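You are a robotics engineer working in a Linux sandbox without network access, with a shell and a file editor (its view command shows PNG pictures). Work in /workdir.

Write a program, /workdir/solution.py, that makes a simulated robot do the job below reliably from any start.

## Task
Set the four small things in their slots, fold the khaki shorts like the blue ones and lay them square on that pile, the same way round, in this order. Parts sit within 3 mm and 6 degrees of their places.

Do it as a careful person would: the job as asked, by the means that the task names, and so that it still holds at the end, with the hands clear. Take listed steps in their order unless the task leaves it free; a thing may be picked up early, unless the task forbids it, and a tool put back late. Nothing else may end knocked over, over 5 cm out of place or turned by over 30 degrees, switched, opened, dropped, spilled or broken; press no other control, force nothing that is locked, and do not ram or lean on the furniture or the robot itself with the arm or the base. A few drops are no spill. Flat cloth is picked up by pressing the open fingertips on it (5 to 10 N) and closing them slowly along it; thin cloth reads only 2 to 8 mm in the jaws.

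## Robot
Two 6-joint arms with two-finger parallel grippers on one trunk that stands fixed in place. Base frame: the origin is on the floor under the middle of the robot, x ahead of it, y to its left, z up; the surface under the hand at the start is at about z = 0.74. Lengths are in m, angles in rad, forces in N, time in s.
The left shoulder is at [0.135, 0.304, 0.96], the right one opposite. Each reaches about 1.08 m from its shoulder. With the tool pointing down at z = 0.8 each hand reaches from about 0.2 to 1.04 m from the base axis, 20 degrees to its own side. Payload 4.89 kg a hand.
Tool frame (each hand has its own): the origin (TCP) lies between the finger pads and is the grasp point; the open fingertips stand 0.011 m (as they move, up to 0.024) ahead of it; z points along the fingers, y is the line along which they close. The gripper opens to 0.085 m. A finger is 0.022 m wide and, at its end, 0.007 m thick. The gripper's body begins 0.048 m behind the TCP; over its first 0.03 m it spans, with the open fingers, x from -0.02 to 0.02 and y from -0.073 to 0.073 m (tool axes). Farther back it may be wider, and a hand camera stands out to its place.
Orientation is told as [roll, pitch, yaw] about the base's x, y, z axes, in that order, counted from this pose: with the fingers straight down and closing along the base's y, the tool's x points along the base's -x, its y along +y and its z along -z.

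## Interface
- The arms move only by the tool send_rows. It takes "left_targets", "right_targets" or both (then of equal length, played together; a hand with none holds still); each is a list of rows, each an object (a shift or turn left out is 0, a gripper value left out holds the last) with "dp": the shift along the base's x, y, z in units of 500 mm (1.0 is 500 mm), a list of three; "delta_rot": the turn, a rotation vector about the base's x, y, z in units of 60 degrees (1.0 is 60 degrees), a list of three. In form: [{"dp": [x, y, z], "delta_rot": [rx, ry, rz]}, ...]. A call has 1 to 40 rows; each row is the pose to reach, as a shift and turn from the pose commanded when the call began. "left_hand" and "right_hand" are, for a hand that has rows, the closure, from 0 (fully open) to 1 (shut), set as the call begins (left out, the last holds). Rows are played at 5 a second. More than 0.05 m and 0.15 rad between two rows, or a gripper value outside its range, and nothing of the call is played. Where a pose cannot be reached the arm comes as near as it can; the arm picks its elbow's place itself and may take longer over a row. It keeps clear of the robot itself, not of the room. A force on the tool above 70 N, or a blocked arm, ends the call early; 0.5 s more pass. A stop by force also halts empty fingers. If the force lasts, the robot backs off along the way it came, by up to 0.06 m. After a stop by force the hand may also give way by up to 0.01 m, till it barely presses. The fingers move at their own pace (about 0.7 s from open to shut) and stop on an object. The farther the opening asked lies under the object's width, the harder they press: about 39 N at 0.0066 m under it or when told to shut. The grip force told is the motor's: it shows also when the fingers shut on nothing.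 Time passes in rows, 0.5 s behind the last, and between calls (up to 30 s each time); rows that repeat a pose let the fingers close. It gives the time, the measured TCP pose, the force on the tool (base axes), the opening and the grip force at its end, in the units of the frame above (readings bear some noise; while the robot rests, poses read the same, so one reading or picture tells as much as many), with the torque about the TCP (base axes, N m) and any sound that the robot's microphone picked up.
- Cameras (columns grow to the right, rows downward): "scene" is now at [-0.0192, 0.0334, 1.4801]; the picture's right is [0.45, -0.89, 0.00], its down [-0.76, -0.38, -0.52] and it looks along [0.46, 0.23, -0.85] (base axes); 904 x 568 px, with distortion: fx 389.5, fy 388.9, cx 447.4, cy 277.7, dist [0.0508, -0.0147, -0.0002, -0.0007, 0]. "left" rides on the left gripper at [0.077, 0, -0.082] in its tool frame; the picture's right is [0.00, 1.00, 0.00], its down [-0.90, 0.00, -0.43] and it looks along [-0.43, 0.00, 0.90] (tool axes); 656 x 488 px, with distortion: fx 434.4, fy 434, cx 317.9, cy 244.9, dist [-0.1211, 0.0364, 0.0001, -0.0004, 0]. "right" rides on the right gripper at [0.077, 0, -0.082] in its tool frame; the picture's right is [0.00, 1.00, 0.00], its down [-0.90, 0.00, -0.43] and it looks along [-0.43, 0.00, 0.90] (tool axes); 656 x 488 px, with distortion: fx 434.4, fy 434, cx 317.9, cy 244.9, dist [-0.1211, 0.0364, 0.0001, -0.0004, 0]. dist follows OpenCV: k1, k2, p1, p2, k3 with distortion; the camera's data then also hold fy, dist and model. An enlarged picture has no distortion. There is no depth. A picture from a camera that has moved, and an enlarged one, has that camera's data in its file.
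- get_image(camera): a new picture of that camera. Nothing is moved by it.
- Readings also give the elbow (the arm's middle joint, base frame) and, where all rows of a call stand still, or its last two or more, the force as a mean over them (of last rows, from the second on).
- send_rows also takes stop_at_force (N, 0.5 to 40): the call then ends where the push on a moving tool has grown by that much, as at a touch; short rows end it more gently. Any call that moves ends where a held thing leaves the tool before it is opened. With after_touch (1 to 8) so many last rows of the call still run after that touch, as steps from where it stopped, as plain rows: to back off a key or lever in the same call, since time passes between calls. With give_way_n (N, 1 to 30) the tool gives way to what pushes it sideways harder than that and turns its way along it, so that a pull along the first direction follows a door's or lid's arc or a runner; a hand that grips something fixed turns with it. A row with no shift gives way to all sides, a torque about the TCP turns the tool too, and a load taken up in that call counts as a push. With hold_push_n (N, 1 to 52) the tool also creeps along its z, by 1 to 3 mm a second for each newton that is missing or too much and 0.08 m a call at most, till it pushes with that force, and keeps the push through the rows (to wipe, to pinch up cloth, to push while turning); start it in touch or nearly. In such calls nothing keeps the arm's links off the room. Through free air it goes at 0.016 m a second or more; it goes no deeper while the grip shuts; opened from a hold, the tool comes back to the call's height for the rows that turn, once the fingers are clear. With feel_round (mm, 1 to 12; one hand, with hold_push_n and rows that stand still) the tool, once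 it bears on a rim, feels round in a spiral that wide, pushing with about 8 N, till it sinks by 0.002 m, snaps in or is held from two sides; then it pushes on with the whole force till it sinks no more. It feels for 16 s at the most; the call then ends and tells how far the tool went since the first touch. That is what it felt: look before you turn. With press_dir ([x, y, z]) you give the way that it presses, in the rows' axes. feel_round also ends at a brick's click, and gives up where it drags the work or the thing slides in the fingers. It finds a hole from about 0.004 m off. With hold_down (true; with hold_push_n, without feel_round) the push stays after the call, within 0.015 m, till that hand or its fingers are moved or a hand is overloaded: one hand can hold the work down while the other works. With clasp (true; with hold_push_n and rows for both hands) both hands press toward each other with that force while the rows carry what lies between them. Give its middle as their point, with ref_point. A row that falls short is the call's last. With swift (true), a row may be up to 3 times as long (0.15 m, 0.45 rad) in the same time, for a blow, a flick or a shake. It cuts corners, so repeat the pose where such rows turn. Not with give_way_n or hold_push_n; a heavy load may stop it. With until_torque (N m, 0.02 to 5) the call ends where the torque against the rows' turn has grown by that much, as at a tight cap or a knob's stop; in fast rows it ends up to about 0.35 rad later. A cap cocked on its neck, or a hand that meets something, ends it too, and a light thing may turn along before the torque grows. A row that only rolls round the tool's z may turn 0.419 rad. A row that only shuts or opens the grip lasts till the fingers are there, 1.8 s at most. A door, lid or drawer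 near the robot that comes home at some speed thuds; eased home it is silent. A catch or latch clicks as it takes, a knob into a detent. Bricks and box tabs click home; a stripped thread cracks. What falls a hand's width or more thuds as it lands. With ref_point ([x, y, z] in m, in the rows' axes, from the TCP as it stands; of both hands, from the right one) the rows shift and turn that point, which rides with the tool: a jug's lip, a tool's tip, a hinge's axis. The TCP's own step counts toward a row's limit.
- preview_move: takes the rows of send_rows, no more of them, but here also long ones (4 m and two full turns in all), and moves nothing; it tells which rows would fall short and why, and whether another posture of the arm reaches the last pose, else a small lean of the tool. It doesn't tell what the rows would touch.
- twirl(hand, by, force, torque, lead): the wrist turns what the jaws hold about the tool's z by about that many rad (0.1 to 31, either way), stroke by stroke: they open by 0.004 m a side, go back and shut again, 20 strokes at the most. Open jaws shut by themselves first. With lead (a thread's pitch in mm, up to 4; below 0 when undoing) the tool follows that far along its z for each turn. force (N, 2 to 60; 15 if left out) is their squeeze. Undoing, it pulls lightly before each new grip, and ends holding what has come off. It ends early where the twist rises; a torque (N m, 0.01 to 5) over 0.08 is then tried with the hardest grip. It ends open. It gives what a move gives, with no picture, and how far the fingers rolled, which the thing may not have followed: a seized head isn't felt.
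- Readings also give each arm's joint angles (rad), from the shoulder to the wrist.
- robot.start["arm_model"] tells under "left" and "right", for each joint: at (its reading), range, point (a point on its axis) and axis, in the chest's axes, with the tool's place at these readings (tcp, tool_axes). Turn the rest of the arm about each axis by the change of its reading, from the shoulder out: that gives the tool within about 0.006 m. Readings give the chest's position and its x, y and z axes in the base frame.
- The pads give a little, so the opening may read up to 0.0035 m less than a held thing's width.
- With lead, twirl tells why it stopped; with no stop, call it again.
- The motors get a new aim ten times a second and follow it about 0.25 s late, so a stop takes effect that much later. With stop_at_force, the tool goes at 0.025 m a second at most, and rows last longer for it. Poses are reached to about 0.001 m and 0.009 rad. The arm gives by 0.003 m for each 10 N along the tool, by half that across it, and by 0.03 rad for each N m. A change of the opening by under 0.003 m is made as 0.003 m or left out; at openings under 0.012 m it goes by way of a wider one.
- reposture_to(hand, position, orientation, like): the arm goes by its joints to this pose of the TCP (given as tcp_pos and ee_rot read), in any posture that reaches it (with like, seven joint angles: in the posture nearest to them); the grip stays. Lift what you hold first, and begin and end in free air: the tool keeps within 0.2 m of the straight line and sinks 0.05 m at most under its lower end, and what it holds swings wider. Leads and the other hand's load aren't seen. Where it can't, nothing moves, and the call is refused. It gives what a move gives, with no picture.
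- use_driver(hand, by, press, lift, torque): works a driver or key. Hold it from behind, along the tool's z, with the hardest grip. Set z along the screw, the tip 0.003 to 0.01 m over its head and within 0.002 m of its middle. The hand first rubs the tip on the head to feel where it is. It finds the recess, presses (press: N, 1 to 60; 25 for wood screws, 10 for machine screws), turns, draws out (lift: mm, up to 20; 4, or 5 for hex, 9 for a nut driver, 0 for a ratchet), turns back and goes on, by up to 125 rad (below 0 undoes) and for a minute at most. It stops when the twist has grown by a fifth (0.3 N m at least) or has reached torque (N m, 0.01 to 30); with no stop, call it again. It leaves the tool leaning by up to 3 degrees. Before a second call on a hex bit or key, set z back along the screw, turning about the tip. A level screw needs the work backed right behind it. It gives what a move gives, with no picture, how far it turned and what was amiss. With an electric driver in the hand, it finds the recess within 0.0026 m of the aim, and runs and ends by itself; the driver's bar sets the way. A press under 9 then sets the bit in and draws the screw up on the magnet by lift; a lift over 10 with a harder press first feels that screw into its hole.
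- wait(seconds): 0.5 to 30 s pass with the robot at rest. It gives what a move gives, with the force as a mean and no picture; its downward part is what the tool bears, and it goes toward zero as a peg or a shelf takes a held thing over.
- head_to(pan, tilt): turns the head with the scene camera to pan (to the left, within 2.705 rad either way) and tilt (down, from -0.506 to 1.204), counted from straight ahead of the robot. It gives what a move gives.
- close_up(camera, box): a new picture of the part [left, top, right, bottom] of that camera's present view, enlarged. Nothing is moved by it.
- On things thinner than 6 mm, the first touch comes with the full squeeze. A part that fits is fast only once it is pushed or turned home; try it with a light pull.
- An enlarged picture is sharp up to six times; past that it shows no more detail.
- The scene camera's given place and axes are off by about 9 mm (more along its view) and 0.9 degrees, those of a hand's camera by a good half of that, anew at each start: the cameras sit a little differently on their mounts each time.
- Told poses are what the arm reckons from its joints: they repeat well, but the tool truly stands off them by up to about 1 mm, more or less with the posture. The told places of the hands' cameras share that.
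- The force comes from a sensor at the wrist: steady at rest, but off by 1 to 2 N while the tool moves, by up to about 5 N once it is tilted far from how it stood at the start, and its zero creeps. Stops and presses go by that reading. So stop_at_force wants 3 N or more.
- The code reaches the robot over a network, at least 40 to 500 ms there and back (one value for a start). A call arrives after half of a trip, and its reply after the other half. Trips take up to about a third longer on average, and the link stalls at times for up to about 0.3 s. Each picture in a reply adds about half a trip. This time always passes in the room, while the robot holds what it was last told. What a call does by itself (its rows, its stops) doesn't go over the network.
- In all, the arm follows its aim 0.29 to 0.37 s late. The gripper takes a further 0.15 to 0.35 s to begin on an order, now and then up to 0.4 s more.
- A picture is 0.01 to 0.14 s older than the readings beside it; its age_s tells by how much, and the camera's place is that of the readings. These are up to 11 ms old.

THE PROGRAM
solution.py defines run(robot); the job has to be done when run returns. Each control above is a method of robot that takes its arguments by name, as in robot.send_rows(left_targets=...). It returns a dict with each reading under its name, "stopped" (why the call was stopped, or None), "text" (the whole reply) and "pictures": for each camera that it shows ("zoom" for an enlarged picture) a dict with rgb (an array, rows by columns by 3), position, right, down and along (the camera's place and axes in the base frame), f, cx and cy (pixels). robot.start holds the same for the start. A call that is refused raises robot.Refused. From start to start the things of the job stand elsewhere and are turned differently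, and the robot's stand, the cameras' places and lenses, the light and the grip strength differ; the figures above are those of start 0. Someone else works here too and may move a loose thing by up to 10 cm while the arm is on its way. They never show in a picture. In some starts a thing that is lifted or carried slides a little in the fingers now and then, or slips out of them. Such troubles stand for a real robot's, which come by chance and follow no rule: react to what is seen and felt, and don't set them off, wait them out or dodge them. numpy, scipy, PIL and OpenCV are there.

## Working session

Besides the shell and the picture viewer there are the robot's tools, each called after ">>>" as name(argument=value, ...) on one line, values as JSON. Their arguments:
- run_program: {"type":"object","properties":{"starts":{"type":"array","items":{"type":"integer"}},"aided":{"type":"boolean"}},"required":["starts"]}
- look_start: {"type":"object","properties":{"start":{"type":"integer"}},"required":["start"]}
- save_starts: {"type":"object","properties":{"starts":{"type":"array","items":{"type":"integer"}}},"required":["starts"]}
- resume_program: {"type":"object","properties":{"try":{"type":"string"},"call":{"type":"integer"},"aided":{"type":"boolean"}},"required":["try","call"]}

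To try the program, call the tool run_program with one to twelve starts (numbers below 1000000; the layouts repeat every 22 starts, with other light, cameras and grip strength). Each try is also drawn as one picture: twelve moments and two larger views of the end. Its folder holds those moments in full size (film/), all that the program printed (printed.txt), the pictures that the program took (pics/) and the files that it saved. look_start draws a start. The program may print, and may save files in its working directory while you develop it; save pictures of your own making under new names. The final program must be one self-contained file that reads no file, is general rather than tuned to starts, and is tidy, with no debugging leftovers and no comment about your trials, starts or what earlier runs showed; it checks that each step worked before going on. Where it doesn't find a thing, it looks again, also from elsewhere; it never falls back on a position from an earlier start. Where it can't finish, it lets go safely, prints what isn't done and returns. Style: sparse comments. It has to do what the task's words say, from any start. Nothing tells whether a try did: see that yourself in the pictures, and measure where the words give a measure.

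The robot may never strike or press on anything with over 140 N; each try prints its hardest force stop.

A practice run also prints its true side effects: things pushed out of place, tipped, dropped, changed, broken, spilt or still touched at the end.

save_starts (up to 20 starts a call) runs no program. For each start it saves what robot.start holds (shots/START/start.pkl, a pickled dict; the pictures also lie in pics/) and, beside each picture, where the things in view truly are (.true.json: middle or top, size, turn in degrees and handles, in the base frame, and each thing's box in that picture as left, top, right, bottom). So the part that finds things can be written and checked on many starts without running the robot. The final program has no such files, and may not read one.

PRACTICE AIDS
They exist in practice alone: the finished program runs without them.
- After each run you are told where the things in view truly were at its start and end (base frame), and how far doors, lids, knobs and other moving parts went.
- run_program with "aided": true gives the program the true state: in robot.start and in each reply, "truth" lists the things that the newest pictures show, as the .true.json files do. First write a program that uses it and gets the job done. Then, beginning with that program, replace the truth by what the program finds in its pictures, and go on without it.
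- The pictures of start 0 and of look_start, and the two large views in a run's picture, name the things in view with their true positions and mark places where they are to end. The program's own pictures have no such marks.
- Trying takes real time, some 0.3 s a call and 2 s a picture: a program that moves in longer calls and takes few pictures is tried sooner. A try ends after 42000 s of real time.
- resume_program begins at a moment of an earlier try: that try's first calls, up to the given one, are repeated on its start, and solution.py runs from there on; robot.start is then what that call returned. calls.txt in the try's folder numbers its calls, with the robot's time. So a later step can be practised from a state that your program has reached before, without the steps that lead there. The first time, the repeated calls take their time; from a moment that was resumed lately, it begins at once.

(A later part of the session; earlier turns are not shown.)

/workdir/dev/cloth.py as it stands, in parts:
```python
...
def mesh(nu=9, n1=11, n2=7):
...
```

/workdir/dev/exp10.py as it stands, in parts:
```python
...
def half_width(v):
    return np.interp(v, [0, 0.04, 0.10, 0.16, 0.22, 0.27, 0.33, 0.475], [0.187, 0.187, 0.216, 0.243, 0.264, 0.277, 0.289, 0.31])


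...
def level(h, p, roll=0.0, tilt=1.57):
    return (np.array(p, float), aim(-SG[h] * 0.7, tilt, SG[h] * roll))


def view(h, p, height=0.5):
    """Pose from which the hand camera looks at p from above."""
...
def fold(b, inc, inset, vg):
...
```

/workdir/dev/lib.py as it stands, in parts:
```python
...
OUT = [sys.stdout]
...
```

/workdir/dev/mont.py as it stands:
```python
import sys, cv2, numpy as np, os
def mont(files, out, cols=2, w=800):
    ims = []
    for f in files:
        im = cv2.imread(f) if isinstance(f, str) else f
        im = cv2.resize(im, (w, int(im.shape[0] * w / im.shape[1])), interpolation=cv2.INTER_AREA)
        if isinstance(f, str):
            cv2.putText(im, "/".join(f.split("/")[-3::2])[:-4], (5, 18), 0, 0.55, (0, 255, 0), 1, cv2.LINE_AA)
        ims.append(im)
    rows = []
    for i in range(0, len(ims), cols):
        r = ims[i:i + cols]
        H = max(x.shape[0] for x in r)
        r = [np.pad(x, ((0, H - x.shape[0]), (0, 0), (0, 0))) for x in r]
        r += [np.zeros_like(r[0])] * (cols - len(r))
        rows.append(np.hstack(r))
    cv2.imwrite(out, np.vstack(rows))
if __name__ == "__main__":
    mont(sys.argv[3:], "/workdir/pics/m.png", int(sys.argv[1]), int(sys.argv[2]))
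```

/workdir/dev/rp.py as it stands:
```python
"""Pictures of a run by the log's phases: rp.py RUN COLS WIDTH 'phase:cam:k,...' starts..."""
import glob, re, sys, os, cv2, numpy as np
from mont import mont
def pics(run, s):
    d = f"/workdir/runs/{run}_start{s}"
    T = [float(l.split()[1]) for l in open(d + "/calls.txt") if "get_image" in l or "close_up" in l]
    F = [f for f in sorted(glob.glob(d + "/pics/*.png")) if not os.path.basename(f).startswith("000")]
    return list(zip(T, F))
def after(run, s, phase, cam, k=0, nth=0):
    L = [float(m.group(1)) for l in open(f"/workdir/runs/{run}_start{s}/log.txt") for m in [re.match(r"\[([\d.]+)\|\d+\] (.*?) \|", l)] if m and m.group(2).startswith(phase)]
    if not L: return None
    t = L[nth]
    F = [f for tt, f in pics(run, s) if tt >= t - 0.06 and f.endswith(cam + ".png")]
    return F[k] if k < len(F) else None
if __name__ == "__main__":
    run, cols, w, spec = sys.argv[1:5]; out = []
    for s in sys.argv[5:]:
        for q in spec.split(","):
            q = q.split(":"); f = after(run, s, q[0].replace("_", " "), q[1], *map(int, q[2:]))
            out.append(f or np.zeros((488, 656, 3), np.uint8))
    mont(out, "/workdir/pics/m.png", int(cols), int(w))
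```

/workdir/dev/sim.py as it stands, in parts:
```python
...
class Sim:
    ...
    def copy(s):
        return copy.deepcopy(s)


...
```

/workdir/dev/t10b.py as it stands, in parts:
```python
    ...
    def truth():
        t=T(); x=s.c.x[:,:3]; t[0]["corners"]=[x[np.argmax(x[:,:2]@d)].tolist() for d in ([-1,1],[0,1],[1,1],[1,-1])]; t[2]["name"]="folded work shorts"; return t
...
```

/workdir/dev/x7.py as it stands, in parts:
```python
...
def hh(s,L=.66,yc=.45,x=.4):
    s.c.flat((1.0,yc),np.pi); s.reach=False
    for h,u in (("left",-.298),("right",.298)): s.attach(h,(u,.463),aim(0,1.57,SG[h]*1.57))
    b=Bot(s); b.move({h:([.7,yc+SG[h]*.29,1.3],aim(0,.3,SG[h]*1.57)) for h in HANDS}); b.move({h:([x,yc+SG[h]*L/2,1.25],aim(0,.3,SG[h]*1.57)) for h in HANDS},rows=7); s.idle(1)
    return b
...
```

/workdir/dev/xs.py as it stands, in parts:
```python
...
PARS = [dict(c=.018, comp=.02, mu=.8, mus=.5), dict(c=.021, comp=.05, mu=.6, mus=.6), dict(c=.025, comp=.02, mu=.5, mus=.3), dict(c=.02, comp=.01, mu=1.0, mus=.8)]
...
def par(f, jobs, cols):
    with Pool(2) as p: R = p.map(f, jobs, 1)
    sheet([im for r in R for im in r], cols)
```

View /workdir/pics/m.png

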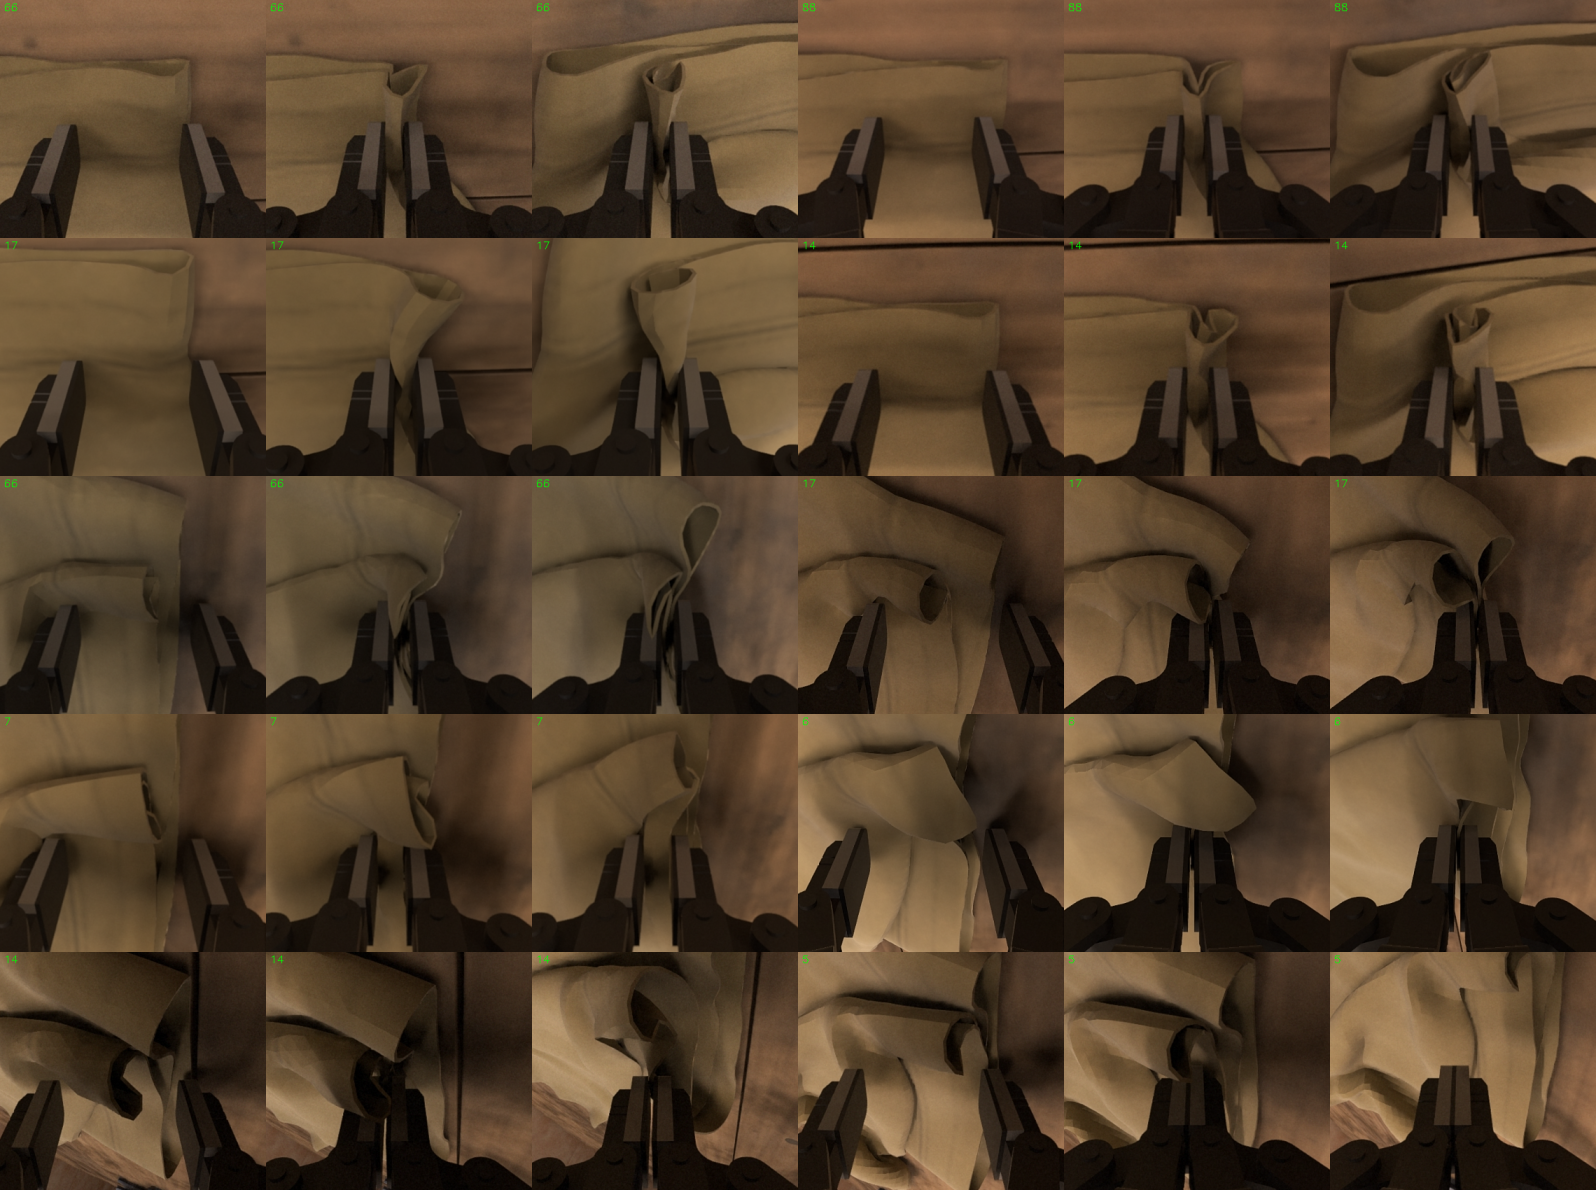

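```bash
cd /workdir
cat dev/cloth.py; sed -n 1,40p dev/jit.py; cat dev/x7.py | head -40
```

```text
import numpy as np
from jit import jit
EX, EY, EZ = (1.0, 0.0, 0.0, 0.0), (0.0, 1.0, 0.0, 0.0), (0.0, 0.0, 1.0, 0.0)
ZERO = (0.0, 0.0, 0.0, 0.0)
MAXP = 30000


@jit
def broad(x: "V", n: "i", T: "I", nt: "i", E: "I", ne: "i", lo: "V", hi: "V", skip: "I", r: "f", P: "I", cnt: "I"):
    m = 0
    for t in range(nt):
        a = T[3 * t]; b = T[3 * t + 1]; c = T[3 * t + 2]
        l = min(x[a], x[b], x[c]) - r; h = max(x[a], x[b], x[c]) + r
        for i in range(n):
            if hmax(max(l - x[i], x[i] - h)) < 0.0:
                if skip[i * n + a] + skip[i * n + b] + skip[i * n + c] == 0 and m < MAXP:
                    e0 = x[b] - x[a]; e1 = x[c] - x[a]; q = x[i] - x[a]
                    nn = cross(e0, e1); A = dot(nn, nn); d = dot(q, nn)
                    if d * d < r * r * A:
                        v = dot(cross(q, e1), nn) / A; w = dot(cross(e0, q), nn) / A
                        if min(v, w, 1.0 - v - w) > -0.3:
                            P[4 * m] = i; P[4 * m + 1] = a; P[4 * m + 2] = b; P[4 * m + 3] = c; m += 1
    cnt[0] = m
    for t in range(ne):
        lo[t] = min(x[E[2 * t]], x[E[2 * t + 1]]); hi[t] = max(x[E[2 * t]], x[E[2 * t + 1]])
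    for t in range(ne):
        l = lo[t] - r; h = hi[t] + r; a = E[2 * t]; b = E[2 * t + 1]
        for i in range(t):
            if hmax(max(l - hi[i], lo[i] - h)) < 0.0:
                c = E[2 * i]; f = E[2 * i + 1]
                if skip[a * n + c] + skip[a * n + f] + skip[b * n + c] + skip[b * n + f] == 0 and m < MAXP:
                    e0 = x[b] - x[a]; e1 = x[f] - x[c]; q = x[c] - x[a]
                    nn = cross(e0, e1); A = dot(nn, nn); d = dot(q, nn)
                    if d * d < r * r * A and A > 0.01 * dot(e0, e0) * dot(e1, e1):
                        v = dot(cross(q, e1), nn) / A; w = dot(cross(q, e0), nn) / A
                        if min(v, w) > -0.2 and max(v, w) < 1.2:
                            P[4 * m] = a; P[4 * m + 1] = b; P[4 * m + 2] = c; P[4 * m + 3] = f; m += 1
    cnt[1] = m


@jit
def step(x: "V", o: "V", vel: "V", nrm: "V", n: "i", T: "I", nt: "i", E: "I", L: "F", ne: "i", B: "I", K: "F", nb: "i", P: "I", cnt: "I",
         G: "I", GW: "V", GA: "V", GB: "V", GN: "V", ng: "i", box: "V", nbox: "i",
         dt: "f", sub: "i", alpha: "f", damp: "f", air: "f", bdamp: "f", th: "f", mu: "f", mus: "f", comp: "f"):
    for i in range(n):
        nrm[i] = ZERO
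    for t in range(nt):
        a = T[3 * t]; b = T[3 * t + 1]; c = T[3 * t + 2]
        nn = cross(x[b] - x[a], x[c] - x[a]); nrm[a] += nn; nrm[b] += nn; nrm[c] += nn
    for i in range(n):
        nn = nrm[i] / sqrt(dot(nrm[i], nrm[i]) + 1e-20); d = dot(nn, vel[i])
        vel[i] = vel[i] * (1.0 - damp * dt * sub) - nn * d * abs(d) * air * dt * sub
    for it in range(sub):
        for t in range(nb):
            a = B[4 * t]; b = B[4 * t + 1]; c = B[4 * t + 2]; f = B[4 * t + 3]
            k0 = K[4 * t]; k1 = K[4 * t + 1]; k2 = K[4 * t + 2]; k3 = K[4 * t + 3]
            q = (x[a] * k0 + x[b] * k1 + x[c] * k2 + x[f] * k3 + (vel[a] * k0 + vel[b] * k1 + vel[c] * k2 + vel[f] * k3) * bdamp) * dt
            vel[a] -= q * k0; vel[b] -= q * k1; vel[c] -= q * k2; vel[f] -= q * k3
        for i in range(n):
            o[i] = x[i]; x[i] += (vel[i] - EZ * 9.81 * dt) * dt
        for t in range(ne):
            a = E[2 * t]; b = E[2 * t + 1]; q = x[b] - x[a]
            d = 1.0 - L[t] / sqrt(dot(q, q))
            q = q * max(d, d * comp) * alpha
            x[a] += q; x[b] -= q
        for t in range(cnt[1]):
            a = P[4 * t]; b = P[4 * t + 1]; c = P[4 * t + 2]; f = P[4 * t + 3]
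            if t < cnt[0]:
                e0 = x[c] - x[b]; e1 = x[f] - x[b]; q = x[a] - x[b]
                nn = cross(e0, e1); A = dot(nn, nn); d = dot(q, nn)
                if d * d > th * th * A:
                    continue
                k2 = dot(cross(q, e1), nn) / A; k3 = dot(cross(e0, q), nn) / A; k1 = 1.0 - k2 - k3
                if min(k1, k2, k3) < -0.03:
                    continue
                k0 = 1.0; k1 = -k1; k2 = -k2; k3 = -k3
            else:
                e0 = x[b] - x[a]; e1 = x[f] - x[c]; q = x[c] - x[a]
                nn = cross(e0, e1); A = dot(nn, nn) + 1e-24; d = dot(q, nn)
                if d * d > th * th * A:
                    continue
                k1 = dot(cross(q, e1), nn) / A; k3 = dot(cross(q, e0), nn) / A
                if min(k1, k3) < 0.0 or max(k1, k3) > 1.0:
                    continue
                k0 = 1.0 - k1; k2 = k3 - 1.0; k3 = -k3
            nn = nn / sqrt(A)
            q = x[a] * k0 + x[b] * k1 + x[c] * k2 + x[f] * k3
            e0 = o[a] * k0 + o[b] * k1 + o[c] * k2 + o[f] * k3
            if dot(e0, nn) < 0.0:
                nn = -nn
            d = min(th - dot(q, nn), 0.0004)
            if d > 0.0:
                e1 = q - e0; e1 = e1 - nn * dot(e1, nn)
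                q = (nn * d - e1 * min(1.0, mus * d / sqrt(dot(e1, e1) + 1e-24))) / (k0 * k0 + k1 * k1 + k2 * k2 + k3 * k3) * 0.7
                x[a] += q * k0; x[b] += q * k1; x[c] += q * k2; x[f] += q * k3
        for t in range(ng):
            a = G[4 * t]; b = G[4 * t + 1]; c = G[4 * t + 2]
            k0 = GW[t].x; k1 = GW[t].y; k2 = GW[t].z
            q = GA[t] + (GB[t] - GA[t]) * ((it + 1) / sub) - (x[a] * k0 + x[b] * k1 + x[c] * k2)
            if G[4 * t + 3] == 1:
                q = GN[t] * max(0.0, dot(q, GN[t]))
            if G[4 * t + 3] == 2:
                q = q - EZ * q.z
            q = q * min(0.5, 0.001 / sqrt(dot(q, q) + 1e-24)) / (k0 * k0 + k1 * k1 + k2 * k2)
            x[a] += q * k0; x[b] += q * k1; x[c] += q * k2
        for t in range(nbox):
            cen = box[4 * t]; half = box[4 * t + 1]; ax = box[4 * t + 2]; ay = box[4 * t + 3]; r = 0.007
            for i in range(n):
                q = x[i] - cen
                if q.z < half.z + r:
                    q = EX * dot(q, ax) + EY * dot(q, ay) + EZ * q.z
                    q = q - min(half, max(-half, q)); A = sqrt(dot(q, q))
                    if A < r and A > 1e-9:
                        nn = (ax * q.x + ay * q.y + EZ * q.z) / A; d = min(r - A, 0.0005)
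                        e1 = x[i] - o[i]; e1 = e1 - nn * dot(e1, nn)
                        x[i] += nn * d - e1 * min(1.0, mu * d / sqrt(dot(e1, e1) + 1e-24))
        for i in range(n):
            vel[i] = (x[i] - o[i]) / dt


def half_width(v):
    return np.interp(v, [0, 0.04, 0.10, 0.16, 0.22, 0.27, 0.33, 0.475], [0.187, 0.187, 0.216, 0.243, 0.264, 0.277, 0.289, 0.31])


def mesh(nu=9, n1=11, n2=7):
    vs = np.r_[np.linspace(0, 0.295, n1 + 1), np.linspace(0.295, 0.475, n2 + 1)[1:]]
    ids, UV, T = {}, [], []
    def vid(sg, i, j):
        v = vs[j]; u0 = max(0.0, (v - 0.295) / 0.18 * 0.085)
        key = (0 if i == 0 and j <= n1 else sg, i, j)
        if key not in ids:
            ids[key] = len(UV); UV.append((sg * (u0 + (half_width(v) - u0) * i / nu), v))
        return ids[key]
    for sg in (-1, 1):
        for j in range(n1 + n2):
            for i in range(nu):
                a, b, c, d = vid(sg, i, j), vid(sg, i + 1, j), vid(sg, i + 1, j + 1), vid(sg, i, j + 1)
                for t in ([(a, b, c), (a, c, d)] if (i + j) % 2 else [(a, b, d), (b, c, d)]):
                    T.append(t if sg > 0 else t[::-1])
    J = n1 + n2
    marks = dict(H0=vid(-1, nu, J), H1=vid(1, nu, J), W1=vid(1, nu, 0), W0=vid(-1, nu, 0), C=vid(1, 0, 0), K=vid(1, 0, n1), I0=vid(-1, 0, J), I1=vid(1, 0, J))
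    return np.array(UV), np.array(T, np.int64), marks


class Cloth:
    def __init__(s, c=0.02, mu=0.6, mus=0.4, damp=0.6, air=0.5, alpha=0.25, th=0.003, dt=0.0005, res=(9, 11, 7), comp=1.0):
        s.UV, s.T, s.marks = mesh(*res)
        s.par = dict(mu=mu, mus=mus, damp=damp, air=air, alpha=alpha, th=th, dt=dt, comp=comp)
        n = s.n = len(s.UV)
        ed = {}
        for t in s.T:
            for k in range(3):
                ed.setdefault(tuple(sorted((t[k], t[(k + 1) % 3]))), []).append(t[(k + 2) % 3])
        E = np.array(list(ed), np.int64)
        s.E = np.ascontiguousarray(E[np.random.default_rng(0).permutation(len(E))])
        s.L = np.linalg.norm(s.UV[s.E[:, 0]] - s.UV[s.E[:, 1]], axis=1)
        cr = lambda a, b: abs(a[0] * b[1] - a[1] * b[0])
        cot = lambda a, b: a @ b / cr(a, b)
        area = sum(cr(s.UV[t[1]] - s.UV[t[0]], s.UV[t[2]] - s.UV[t[0]]) for t in s.T) / 2
        B, K = [], []
        for (a, b), op in ed.items():
            if len(op) == 2:
                x0, x1, x2, x3 = s.UV[[a, b, *op]]
                e0, e1, e2, e3, e4 = x1 - x0, x2 - x0, x3 - x0, x2 - x1, x3 - x1
                c1, c2, c3, c4 = cot(e0, e1), cot(e0, e2), cot(-e0, e3), cot(-e0, e4)
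                A = (cr(e0, e1) + cr(e0, e2)) / 2
                B.append((a, b, *op)); K.append(np.array([c3 + c4, c1 + c2, -c1 - c3, -c2 - c4]) * np.sqrt(9.81 * c ** 3 / A / (area / n)))
        s.B, s.K = np.array(B, np.int64), np.array(K)
        s.skip = np.eye(n, dtype=np.int64)
        s.x = np.zeros((n, 4)); s.o = np.zeros((n, 4)); s.v = np.zeros((n, 4)); s.nrm = np.zeros((n, 4))
        s.lo = np.zeros((len(E), 4)); s.hi = s.lo.copy(); s.P = np.zeros((MAXP, 4), np.int64); s.cnt = np.zeros(2, np.int64)
        s.box = np.zeros((0, 4))
        m = 4
        W = [(i / m + 1 / (3 * m), j / m + 1 / (3 * m)) for i in range(m) for j in range(m - i)]
        W = np.array([(a, b, 1 - a - b) for a, b in W] + [(1, 0, 0), (0, 1, 0), (0, 0, 1)])
        s.ST = np.repeat(s.T, len(W), 0); s.SW = np.tile(W, (len(s.T), 1))
        _, u = np.unique(np.round((s.UV[s.ST] * s.SW[..., None]).sum(1), 5), axis=0, return_index=True)
        s.ST, s.SW = s.ST[u], s.SW[u]
        s.SUV = (s.UV[s.ST] * s.SW[..., None]).sum(1)

    def boxes(s, bs):
        out = []
        for cen, size, yaw in bs:
            top = cen[2] + size[2] / 2 + 0.0013 - 0.007
            hz = size[2] / 2 + 0.02
            out += [[cen[0], cen[1], top - hz, 0], [size[0] / 2 - 0.004, size[1] / 2 - 0.004, hz, 0], [np.cos(yaw), np.sin(yaw), 0, 0], [-np.sin(yaw), np.cos(yaw), 0, 0]]
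        s.box = np.array(out, float)

    def samples(s, idx=slice(None)):
        return np.einsum("ijk,ij->ik", s.x[s.ST[idx], :3], s.SW[idx])

    def flat(s, C, down, z=0.7415):
        d = np.array([np.cos(down), np.sin(down), 0]); a = np.array([-d[1], d[0], 0])
        s.x[:, :3] = np.array([C[0], C[1], z]) + s.UV[:, :1] * a + s.UV[:, 1:] * d
        s.v[:] = 0

    def advance(s, T, idx=(), mode=(), A=None, Bt=None, N=None):
        p = s.par; ng = len(idx)
        G = np.zeros((ng, 4), np.int64); GW, GA, GB, GN = (np.zeros((ng, 4)) for _ in range(4))
        if ng:
            G[:, :3] = s.ST[idx]; G[:, 3] = mode; GW[:, :3] = s.SW[idx]; GA[:, :3] = A; GB[:, :3] = Bt; GN[:, :3] = N
        vm = np.abs(s.v - s.v.mean(0)).max()
        broad(s.x, s.n, s.T, len(s.T), s.E, len(s.E), s.lo, s.hi, s.skip, p["th"] + 0.0015 + min(0.012, vm * T), s.P, s.cnt)
        sub = int(round(T / p["dt"]))
        step(s.x, s.o, s.v, s.nrm, s.n, s.T, len(s.T), s.E, s.L, len(s.E), s.B, s.K, len(s.B), s.P, s.cnt, G, GW, GA, GB, GN, ng, s.box, len(s.box) // 4,
             p["dt"], sub, p["alpha"], p["damp"], p["air"], 0.004, p["th"], p["mu"], p["mus"], p["comp"])


@jit
def raster(S: "V", A: "V", T: "I", nt: "i", W: "i", H: "i", zb: "F", img: "V"):
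    for t in range(nt):
        a = T[3 * t]; b = T[3 * t + 1]; c = T[3 * t + 2]
        p = S[a]; q = S[b]; r = S[c]
        if min(p.z, q.z, r.z) <= 0.0:
            continue
        D = (q.x - p.x) * (r.y - p.y) - (q.y - p.y) * (r.x - p.x)
        if abs(D) < 1e-9:
            continue
        lo = max(min(p, q, r), 0.0); hi = max(p, q, r) + 1.0
        for j in range(int(lo.y), int(min(hi.y, H))):
            for i in range(int(lo.x), int(min(hi.x, W))):
                dx = i - p.x; dy = j - p.y
                v = (dx * (r.y - p.y) - dy * (r.x - p.x)) / D; w = ((q.x - p.x) * dy - (q.y - p.y) * dx) / D; u = 1.0 - v - w
                if min(u, v, w) >= 0.0:
                    u = u * p.z; v = v * q.z; w = w * r.z; z = u + v + w
                    if z > zb[j * W + i]:
                        zb[j * W + i] = z; img[j * W + i] = (A[a] * u + A[b] * v + A[c] * w) / z


if __name__ == "__main__":
    import time
    c = Cloth(); c.boxes([((0.6, 0.4, 0.72), (0.8, 2, 0.04), 0)]); c.flat((0.35, 0.4), 0)
    print(c.n, len(c.E))
    i = np.array([np.linalg.norm(c.SUV - c.UV[c.marks["H0"]], axis=1).argmin()]); p = c.samples(i)
    t = time.time()
    for k in range(600):
        q = p + [0, 0, 0.003 * (k < 280)]
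        c.advance(0.01, i, [0], p, q, p); p = q
        if k % 100 == 99: print(k, round(time.time() - t, 2), c.cnt, {m: round(p[0, 2] - c.x[j, 2], 3) for m, j in c.marks.items()})
"""Tiny compiler: Python subset -> x86-64 AVX2. Types: i, f (4 lanes), F (double*), V (vec4*), I (int64*)."""
import ast, ctypes, inspect, mmap, struct, textwrap
import numpy as np

IR = [8, 9, 10, 11, 6, 7, 1]
RBX = 3


class Comp:
    def __init__(s, fn):
        s.g = fn.__globals__
        s.t = ast.parse(textwrap.dedent(inspect.getsource(fn))).body[0]
        s.b = bytearray(); s.var = {}; s.n = 0; s.const = {}; s.lab = []; s.fix = []; s.loops = []
        s.args = [(a.arg, a.annotation.value) for a in s.t.args.args]
        for a, t in s.args:
            s.slot(a, t)
        s.e(0x53, 0x48, 0x89, 0xFB)
        s.end = s.label()
        s.block(s.t.body)
        s.put(s.end); s.e(0xC5, 0xF8, 0x77, 0x5B, 0xC3)
        for p, l in s.fix:
            s.b[p:p + 4] = struct.pack("<i", s.lab[l] - p - 4)

    def e(s, *x): s.b += bytes(x)
    def label(s): s.lab.append(None); return len(s.lab) - 1
    def put(s, l): s.lab[l] = len(s.b)
    def jump(s, l, cc=None):
        s.e(0xE9) if cc is None else s.e(0x0F, 0x80 + cc)
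        s.fix.append((len(s.b), l)); s.e(0, 0, 0, 0)
    def slot(s, name, t):
        if name not in s.var:
            s.var[name] = (s.n * 32, t); s.n += 1
        assert s.var[name][1] == t, (name, t, s.var[name])
        return (RBX, s.var[name][0])
    def k(s, v):
        v = tuple(v) if isinstance(v, (tuple, list)) else (float(v),) * 4
        key = repr(v)
        s.const[key] = v
        return s.slot(key, "f")
    def modrm(s, r, m):
from xs import *
def hh(s,L=.66,yc=.45,x=.4):
    s.c.flat((1.0,yc),np.pi); s.reach=False
    for h,u in (("left",-.298),("right",.298)): s.attach(h,(u,.463),aim(0,1.57,SG[h]*1.57))
    b=Bot(s); b.move({h:([.7,yc+SG[h]*.29,1.3],aim(0,.3,SG[h]*1.57)) for h in HANDS}); b.move({h:([x,yc+SG[h]*L/2,1.25],aim(0,.3,SG[h]*1.57)) for h in HANDS},rows=7); s.idle(1)
    return b
def off(b):
    b.move({h:(None,None) for h in HANDS},grip={h:0.4 for h in HANDS}); b.play({h:b.line(h,[(b.pos[h]+[0,0,.1],None),([.3,1.3*SG[h],1.2],ori(0))],**FAST) for h in HANDS})
def pinch(b,G,w=.3):
    b.move({h:([*p,.80],R) for h,(p,R) in G.items()},grip={h:w for h in G},**FAST)
    b.move({h:([*p,.765],R) for h,(p,R) in G.items()}); b.move({h:(None,None) for h in G},grip={h:1 for h in G},hold=4,hold_push_n=6)
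def f(job):
    P,vk,dirn=job; S=260
    s=Sim(0,**P); s.B=[((.7,.5,.72),(2,2,.04),0)]; s.c.boxes(s.B); yc=.45; edge=.2; L=.62
    b=hh(s,L,yc); drop=1.25-s.c.x[:,2].min(); z=.74+drop
    ways=[(.36,z+.02,.3),(.53,z-.05,.5),(.8,.94,1.0),(.87,.81,.8)]
    b.play({h:b.line(h,[([x,yc+SG[h]*L/2,z],aim(0,t,SG[h]*1.57)) for x,z,t in ways]) for h in HANDS}); off(b)
    ims=[s.view(span=.7,size=S,label=f"vk {vk} {dirn}")]
    C=np.array(s.truth()[0]["own_corners"])[2:]; C=C[np.argsort(-C[:,1])]; a,z=C[:,:2]
    u=unit(z-a); v=np.array([-u[1],u[0]]); yaw=np.arctan2(v[1],v[0]); c=(a+z)/2
    pinch(b,{"right":(c+.018*v,ori(yaw)),"left":(c+vk*v,ori(yaw))})
    p={h:b.pos[h].copy() for h in HANDS}; up=lambda y,z:{h:(p[h]+[0,y,z-.767],None) for h in HANDS}
    b.move(up(0,1.15)); s.idle(1); ims+=[s.view(el=.1,az=-1.57,span=.6,size=S)]
    b.play({h:b.line(h,[up(y*dirn,z)[h] for y,z in ((0,1.1),(.2,.98),(.3,.92),(.55,.78))]) for h in HANDS}); off(b)
    ims+=[s.view(span=.6,size=S)]
    m=s.c.marks; C=s.c.x[m["C"],:2]; W=(s.c.x[m["W0"],:2]+s.c.x[m["W1"],:2])/2; u=unit(W-C); v=dirn*np.array([-u[1],u[0]]); yaw=np.arctan2(v[1],v[0])
    hc,hw=("left","right") if dirn>0 else ("right","left")
    pinch(b,{hc:(C+.018*u+.025*v,ori(yaw+1.57)),hw:(W-.018*u+.025*v,ori(yaw+1.57))},.45)
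    d=np.linalg.norm(b.pos["left"]-b.pos["right"]); y={h:.5+SG[h]*d/2 for h in HANDS}; Rt=lambda t:Rot.from_euler("y",t).as_matrix()@ori(1.57)
    b.move({h:([.9,y[h],1.3],Rt(0)) for h in HANDS}); s.idle(1); ims+=[s.view(el=.1,span=.6,size=S)]
    pts=[(.9,1.25,0),(.85,1.2,0),(.7,1.14,-.1),(.45,1.0,-.3)]
    b.play({h:b.line(h,[([x,y[h],z],Rt(t)) for x,z,t in pts],.03) for h in HANDS}); xc=s.c.x[s.c.UV[:,1]>.47,0].mean()-.2
    pts=[(xc,1.0,0),(xc+.12,.96,.2),(xc+.21,.87,.4),(xc+.245,.78,.5)]
    b.play({h:b.line(h,[([x,y[h],z],Rt(t)) for x,z,t in pts],.03) for h in HANDS}); off(b)
    ims+=[s.view(span=.5,size=S,label=txt(score(s)))]
    return ims
if __name__=="__main__": par(f,[(P,vk,1) for vk in (.18,.26) for P in PARS[:3]],5)
```

```bash
cd /workdir/dev; python3 - <<'E'
s=open("cloth.py").read()
s=s.replace('''def mesh(nu=9, n1=11, n2=7):
    vs = np.r_[np.linspace(0, 0.295, n1 + 1), np.linspace(0.295, 0.475, n2 + 1)[1:]]
    ids, UV, T = {}, [], []
    def vid(sg, i, j):
        v = vs[j]; u0 = max(0.0, (v - 0.295) / 0.18 * 0.085)
        key = (0 if i == 0 and j <= n1 else sg, i, j)
        if key not in ids:
            ids[key] = len(UV); UV.append((sg * (u0 + (half_width(v) - u0) * i / nu), v))
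        return ids[key]
    for sg in (-1, 1):
        for j in range(n1 + n2):
            for i in range(nu):
                a, b, c, d = vid(sg, i, j), vid(sg, i + 1, j), vid(sg, i + 1, j + 1), vid(sg, i, j + 1)
                for t in ([(a, b, c), (a, c, d)] if (i + j) % 2 else [(a, b, d), (b, c, d)]):
                    T.append(t if sg > 0 else t[::-1])
''','''def mesh(nu=9, n1=11, n2=7, two=True):
    vs = np.r_[np.linspace(0, 0.295, n1 + 1), np.linspace(0.295, 0.475, n2 + 1)[1:]]
    ids, UV, T, PN = {}, [], [], []
    def vid(sg, i, j, pn=1):
        v = vs[j]; u0 = max(0.0, (v - 0.295) / 0.18 * 0.085)
        if i == nu or i == 0 and j >= n1 or not two: pn = 0
        key = (0 if i == 0 and j <= n1 else sg, i, j, pn)
        if key not in ids:
            ids[key] = len(UV); UV.append((sg * (u0 + (half_width(v) - u0) * i / nu), v)); PN.append(pn)
        return ids[key]
    for pn in ((1, -1) if two else (1,)):
      for sg in (-1, 1):
        for j in range(n1 + n2):
            for i in range(nu):
                a, b, c, d = vid(sg, i, j, pn), vid(sg, i + 1, j, pn), vid(sg, i + 1, j + 1, pn), vid(sg, i, j + 1, pn)
                for t in ([(a, b, c), (a, c, d)] if (i + j) % 2 else [(a, b, d), (b, c, d)]):
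                    T.append(t if sg > 0 else t[::-1])
''')
s=s.replace("return np.array(UV), np.array(T, np.int64), marks","marks['C2'] = vid(1, 0, 0, -1)\n    return np.array(UV), np.array(T, np.int64), marks, np.array(PN)")
s=s.replace("s.UV, s.T, s.marks = mesh(*res)","s.UV, s.T, s.marks, s.PN = mesh(*res); th = th if not s.PN.any() else 0.0018")
s=s.replace("            if len(op) == 2:\n","            if len(op) == 2 and np.abs(s.UV[op[0]] - s.UV[op[1]]).sum() > 1e-6:\n")
s=s.replace("_, u = np.unique(np.round((s.UV[s.ST] * s.SW[..., None]).sum(1), 5), axis=0, return_index=True)","_, u = np.unique(np.round((np.c_[s.UV, s.PN][s.ST] * s.SW[..., None]).sum(1), 5), axis=0, return_index=True)")
s=s.replace("""s.UV[:, 1:] * d
        s.v[:] = 0""","""s.UV[:, 1:] * d
        s.x[:, 2] += 0.0012 * (s.PN + s.PN.any()); s.v[:] = 0""")
open("cloth.py","w").write(s)
E
cat > x14.py <<'E'
from xs import *
import exp10, lib, time
from x7 import hh
def f(job):
    start,P=job; t0=time.time()
    lay=start%22; s=Sim(lay,**P,res=(10,12,7)); 
    b=hh(s,.62,.15,.52); s.reach=True
    ims=[s.view(span=.8,size=260,el=.1)]; lib.OUT[0]=open(f"/tmp/t9_{start}.txt","w")
    bx,by=s.board
    exp10.lay(b,bx-.185,by+.39,.62); ims.append(s.view(span=.75,size=260)); print(s.truth()[0])
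    u,v=exp10.fold(b,.65,.02,.035); ims.append(s.view(span=.75,size=260))
    print(start,round(s.t),time.time()-t0,s.c.n,s.c.cnt,flush=True)
    return ims
par(f,[(0,P) for P in PARS],6)
E
timeout 560 python3 x14.py
```

```text
{'name': 'khaki work shorts', 'centre': [0.723, 0.423, 0.745], 'top_z': np.float64(0.774), 'own_corners': [[0.796, 0.734, 0.741], [0.752, 0.112, 0.741], [0.523, 0.235, 0.741], [0.522, 0.607, 0.741]], 'neck': [0.521, 0.421, 0.741]}
0 34 28.508496046066284 799 [2482 8829]
{'name': 'khaki work shorts', 'centre': [0.733, 0.423, 0.744], 'top_z': np.float64(0.77), 'own_corners': [[0.838, 0.76, 0.741], [0.775, 0.101, 0.742], [0.534, 0.234, 0.741], [0.532, 0.607, 0.741]], 'neck': [0.532, 0.421, 0.741]}
0 34 28.64306354522705 799 [2365 8390]
{'name': 'khaki work shorts', 'centre': [0.737, 0.422, 0.744], 'top_z': np.float64(0.778), 'own_corners': [[0.819, 0.749, 0.741], [0.757, 0.114, 0.741], [0.537, 0.235, 0.741], [0.538, 0.608, 0.741]], 'neck': [0.537, 0.421, 0.741]}
0 34 29.03681707382202 799 [2378 8381]
{'name': 'khaki work shorts', 'centre': [0.723, 0.422, 0.745], 'top_z': np.float64(0.775), 'own_corners': [[0.85, 0.753, 0.741], [0.85, 0.087, 0.741], [0.518, 0.237, 0.741], [0.517, 0.606, 0.741]], 'neck': [0.514, 0.421, 0.741]}
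0 34 29.009339809417725 799 [2532 8690]
```

View /workdir/pics/m.png

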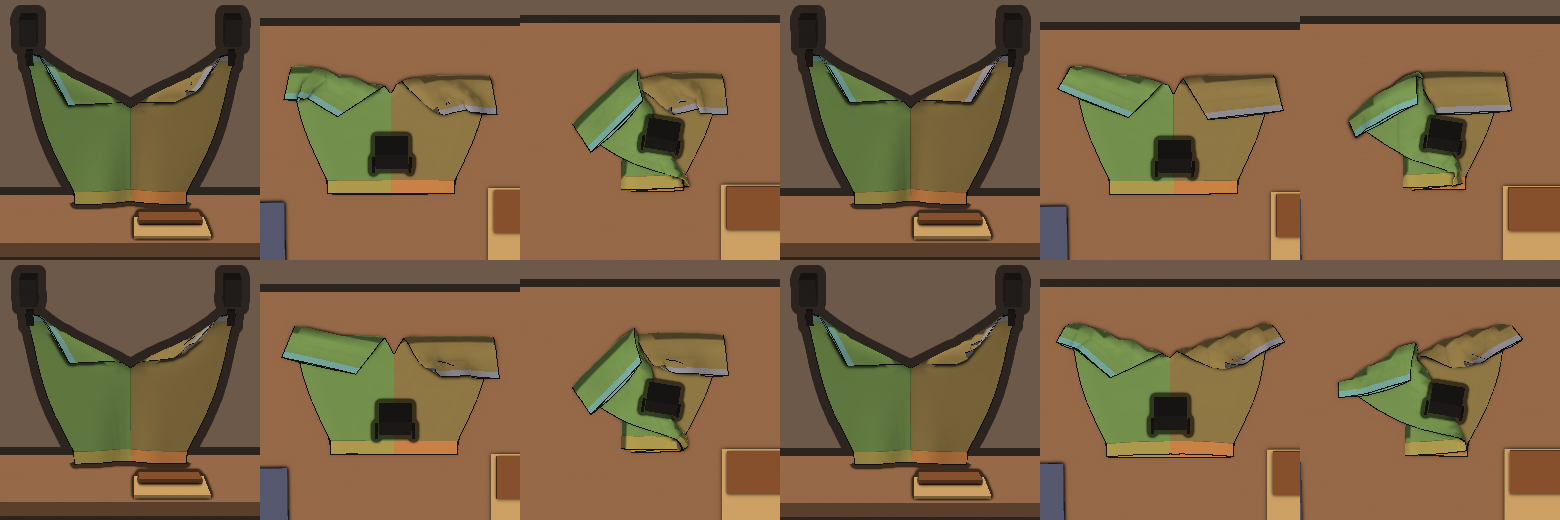

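```bash
cd /workdir; for s in 9 88 14; do grep -B3 "took" runs/009_start$s/log.txt | python3 -c "
import sys,re
for l in sys.stdin:
    if 'own_corners' in l:
        m=re.search(r\"own_corners': (\[\[.*?\]\])\",l); C=eval(m.group(1)); print('    ',sorted(C,key=lambda c:c[2])[:2])
    elif 'took' in l: print(re.sub(r'\[[-\d.]+, [-\d.]+, [-\d.]+\] (0\.\d+ )',r'\1',l.strip()))
"; done; cd dev; python3 - <<'E'
from rp import *
F=[f for t,f in pics("009",9) if f.endswith("right.png")]; print(F)
G=[f for t,f in pics("009",9) if f.endswith("scene.png")]; print(G)
mont(F[1:]+[cv2.imread(g)[150:450,250:650].copy() for g in G[2:6]],"/workdir/pics/m.png",4,400)
E
```

```text
     [[0.69, 0.001, 1.09], [0.551, 0.012, 1.101]]
     [[0.603, -0.031, 1.073], [0.498, -0.045, 1.107]]
     [[0.595, -0.035, 1.072], [0.486, -0.044, 1.11]]
[26.7|695] took 0 | L [0.602, -0.034, 1.098] 0.0024 R [0.58, -0.0, 1.52] [2.2, 1.0, -2.3] 0.0064
     [[0.582, 0.065, 1.017], [0.568, -0.022, 1.051]]
     [[0.554, 0.066, 1.016], [0.597, 0.018, 1.049]]
     [[0.575, 0.057, 1.017], [0.603, 0.019, 1.05]]
[43.0|1244] took 1 | L [0.58, 0.046, 1.694] 0.0024 R [0.566, 0.063, 1.042] [3.6, 1.7, 1.3] 0.0
     [[0.629, 0.103, 1.026], [0.582, 0.0, 1.051]]
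     [[0.553, 0.082, 1.017], [0.586, -0.009, 1.05]]
     [[0.554, 0.08, 1.017], [0.586, -0.008, 1.05]]
[49.2|1398] took 1 | L [0.58, 0.046, 1.694] 0.0024 R [0.556, 0.083, 1.042] [4.1, 1.2, 1.0] 0.0
     [[0.618, 0.115, 1.024], [0.582, -0.002, 1.05]]
     [[0.545, 0.1, 1.018], [0.583, 0.004, 1.049]]
     [[0.546, 0.094, 1.017], [0.583, -0.002, 1.05]]
[56.7|1583] took 1 | L [0.58, 0.046, 1.694] 0.0024 R [0.548, 0.099, 1.043] [4.2, 1.6, 1.1] 0.0
     [[0.571, 0.134, 1.022], [0.576, 0.001, 1.05]]
     [[0.515, 0.091, 1.015], [0.561, -0.004, 1.05]]
     [[0.546, 0.061, 1.014], [0.568, -0.008, 1.05]]
[62.4|1720] took 1 | L [0.58, 0.046, 1.694] 0.0024 R [0.533, 0.078, 1.039] [3.7, 1.7, 1.1] 0.0
     [[0.626, -0.048, 1.168], [0.521, -0.045, 1.188]]
     [[0.589, -0.071, 1.165], [0.566, 0.028, 1.189]]
     [[0.576, -0.102, 1.168], [0.571, 0.002, 1.182]]
[22.0|682] took 0 | L [0.58, -0.0, 1.519] 0.0066 R [0.585, -0.084, 1.192] [-0.6, -1.6, 2.6] 0.0021
     [[0.564, 0.043, 1.015], [0.516, -0.074, 1.043]]
     [[0.591, 0.042, 1.017], [0.493, -0.046, 1.044]]
     [[0.595, 0.043, 1.017], [0.496, -0.047, 1.044]]
[35.4|1071] took 1 | L [0.596, 0.04, 1.042] 0.0 R [0.58, -0.036, 1.695] [-0.5, -1.8, -0.3] 0.0021
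     [[0.58, 0.016, 1.015], [0.501, -0.067, 1.044]]
     [[0.578, 0.039, 1.015], [0.5, -0.063, 1.044]]
     [[0.577, 0.039, 1.015], [0.498, -0.062, 1.044]]
[45.2|1318] took 1 | L [0.58, 0.038, 1.04] 0.0028 R [0.58, -0.037, 1.695] [-0.6, -1.8, 0.0] 0.0021
     [[0.543, -0.046, 1.173], [0.514, -0.145, 1.183]]
     [[0.52, -0.075, 1.163], [0.598, -0.03, 1.173]]
     [[0.494, -0.09, 1.17], [0.58, -0.034, 1.173]]
[21.2|729] took 0 | L [0.58, 0.0, 1.52] 0.0075 R [0.509, -0.08, 1.191] [-3.2, 2.0, -0.6] 0.002
     [[0.583, 0.058, 1.022], [0.526, -0.034, 1.048]]
     [[0.602, 0.058, 1.023], [0.517, -0.01, 1.049]]
     [[0.605, 0.058, 1.024], [0.52, -0.01, 1.049]]
[34.9|1181] took 1 | L [0.605, 0.056, 1.049] 0.0 R [0.58, -0.037, 1.695] [-3.0, 2.6, -2.4] 0.002
     [[0.59, 0.036, 1.021], [0.515, -0.032, 1.049]]
     [[0.579, 0.052, 1.022], [0.515, -0.031, 1.049]]
     [[0.579, 0.047, 1.021], [0.502, -0.018, 1.051]]
[43.3|1389] took 1 | L [0.581, 0.048, 1.047] 0.0025 R [0.58, -0.037, 1.695] [-2.7, 1.8, -2.0] 0.002
['/workdir/runs/009_start9/pics/006_right.png', '/workdir/runs/009_start9/pics/024_right.png', '/workdir/runs/009_start9/pics/026_right.png', '/workdir/runs/009_start9/pics/032_right.png', '/workdir/runs/009_start9/pics/034_right.png', '/workdir/runs/009_start9/pics/039_right.png', '/workdir/runs/009_start9/pics/041_right.png', '/workdir/runs/009_start9/pics/047_right.png', '/workdir/runs/009_start9/pics/049_right.png']
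['/workdir/runs/009_start9/pics/011_scene.png', '/workdir/runs/009_start9/pics/014_scene.png', '/workdir/runs/009_start9/pics/022_scene.png', '/workdir/runs/009_start9/pics/025_scene.png', '/workdir/runs/009_start9/pics/030_scene.png', '/workdir/runs/009_start9/pics/033_scene.png', '/workdir/runs/009_start9/pics/037_scene.png', '/workdir/runs/009_start9/pics/040_scene.png', '/workdir/runs/009_start9/pics/045_scene.png', '/workdir/runs/009_start9/pics/048_scene.png']
```

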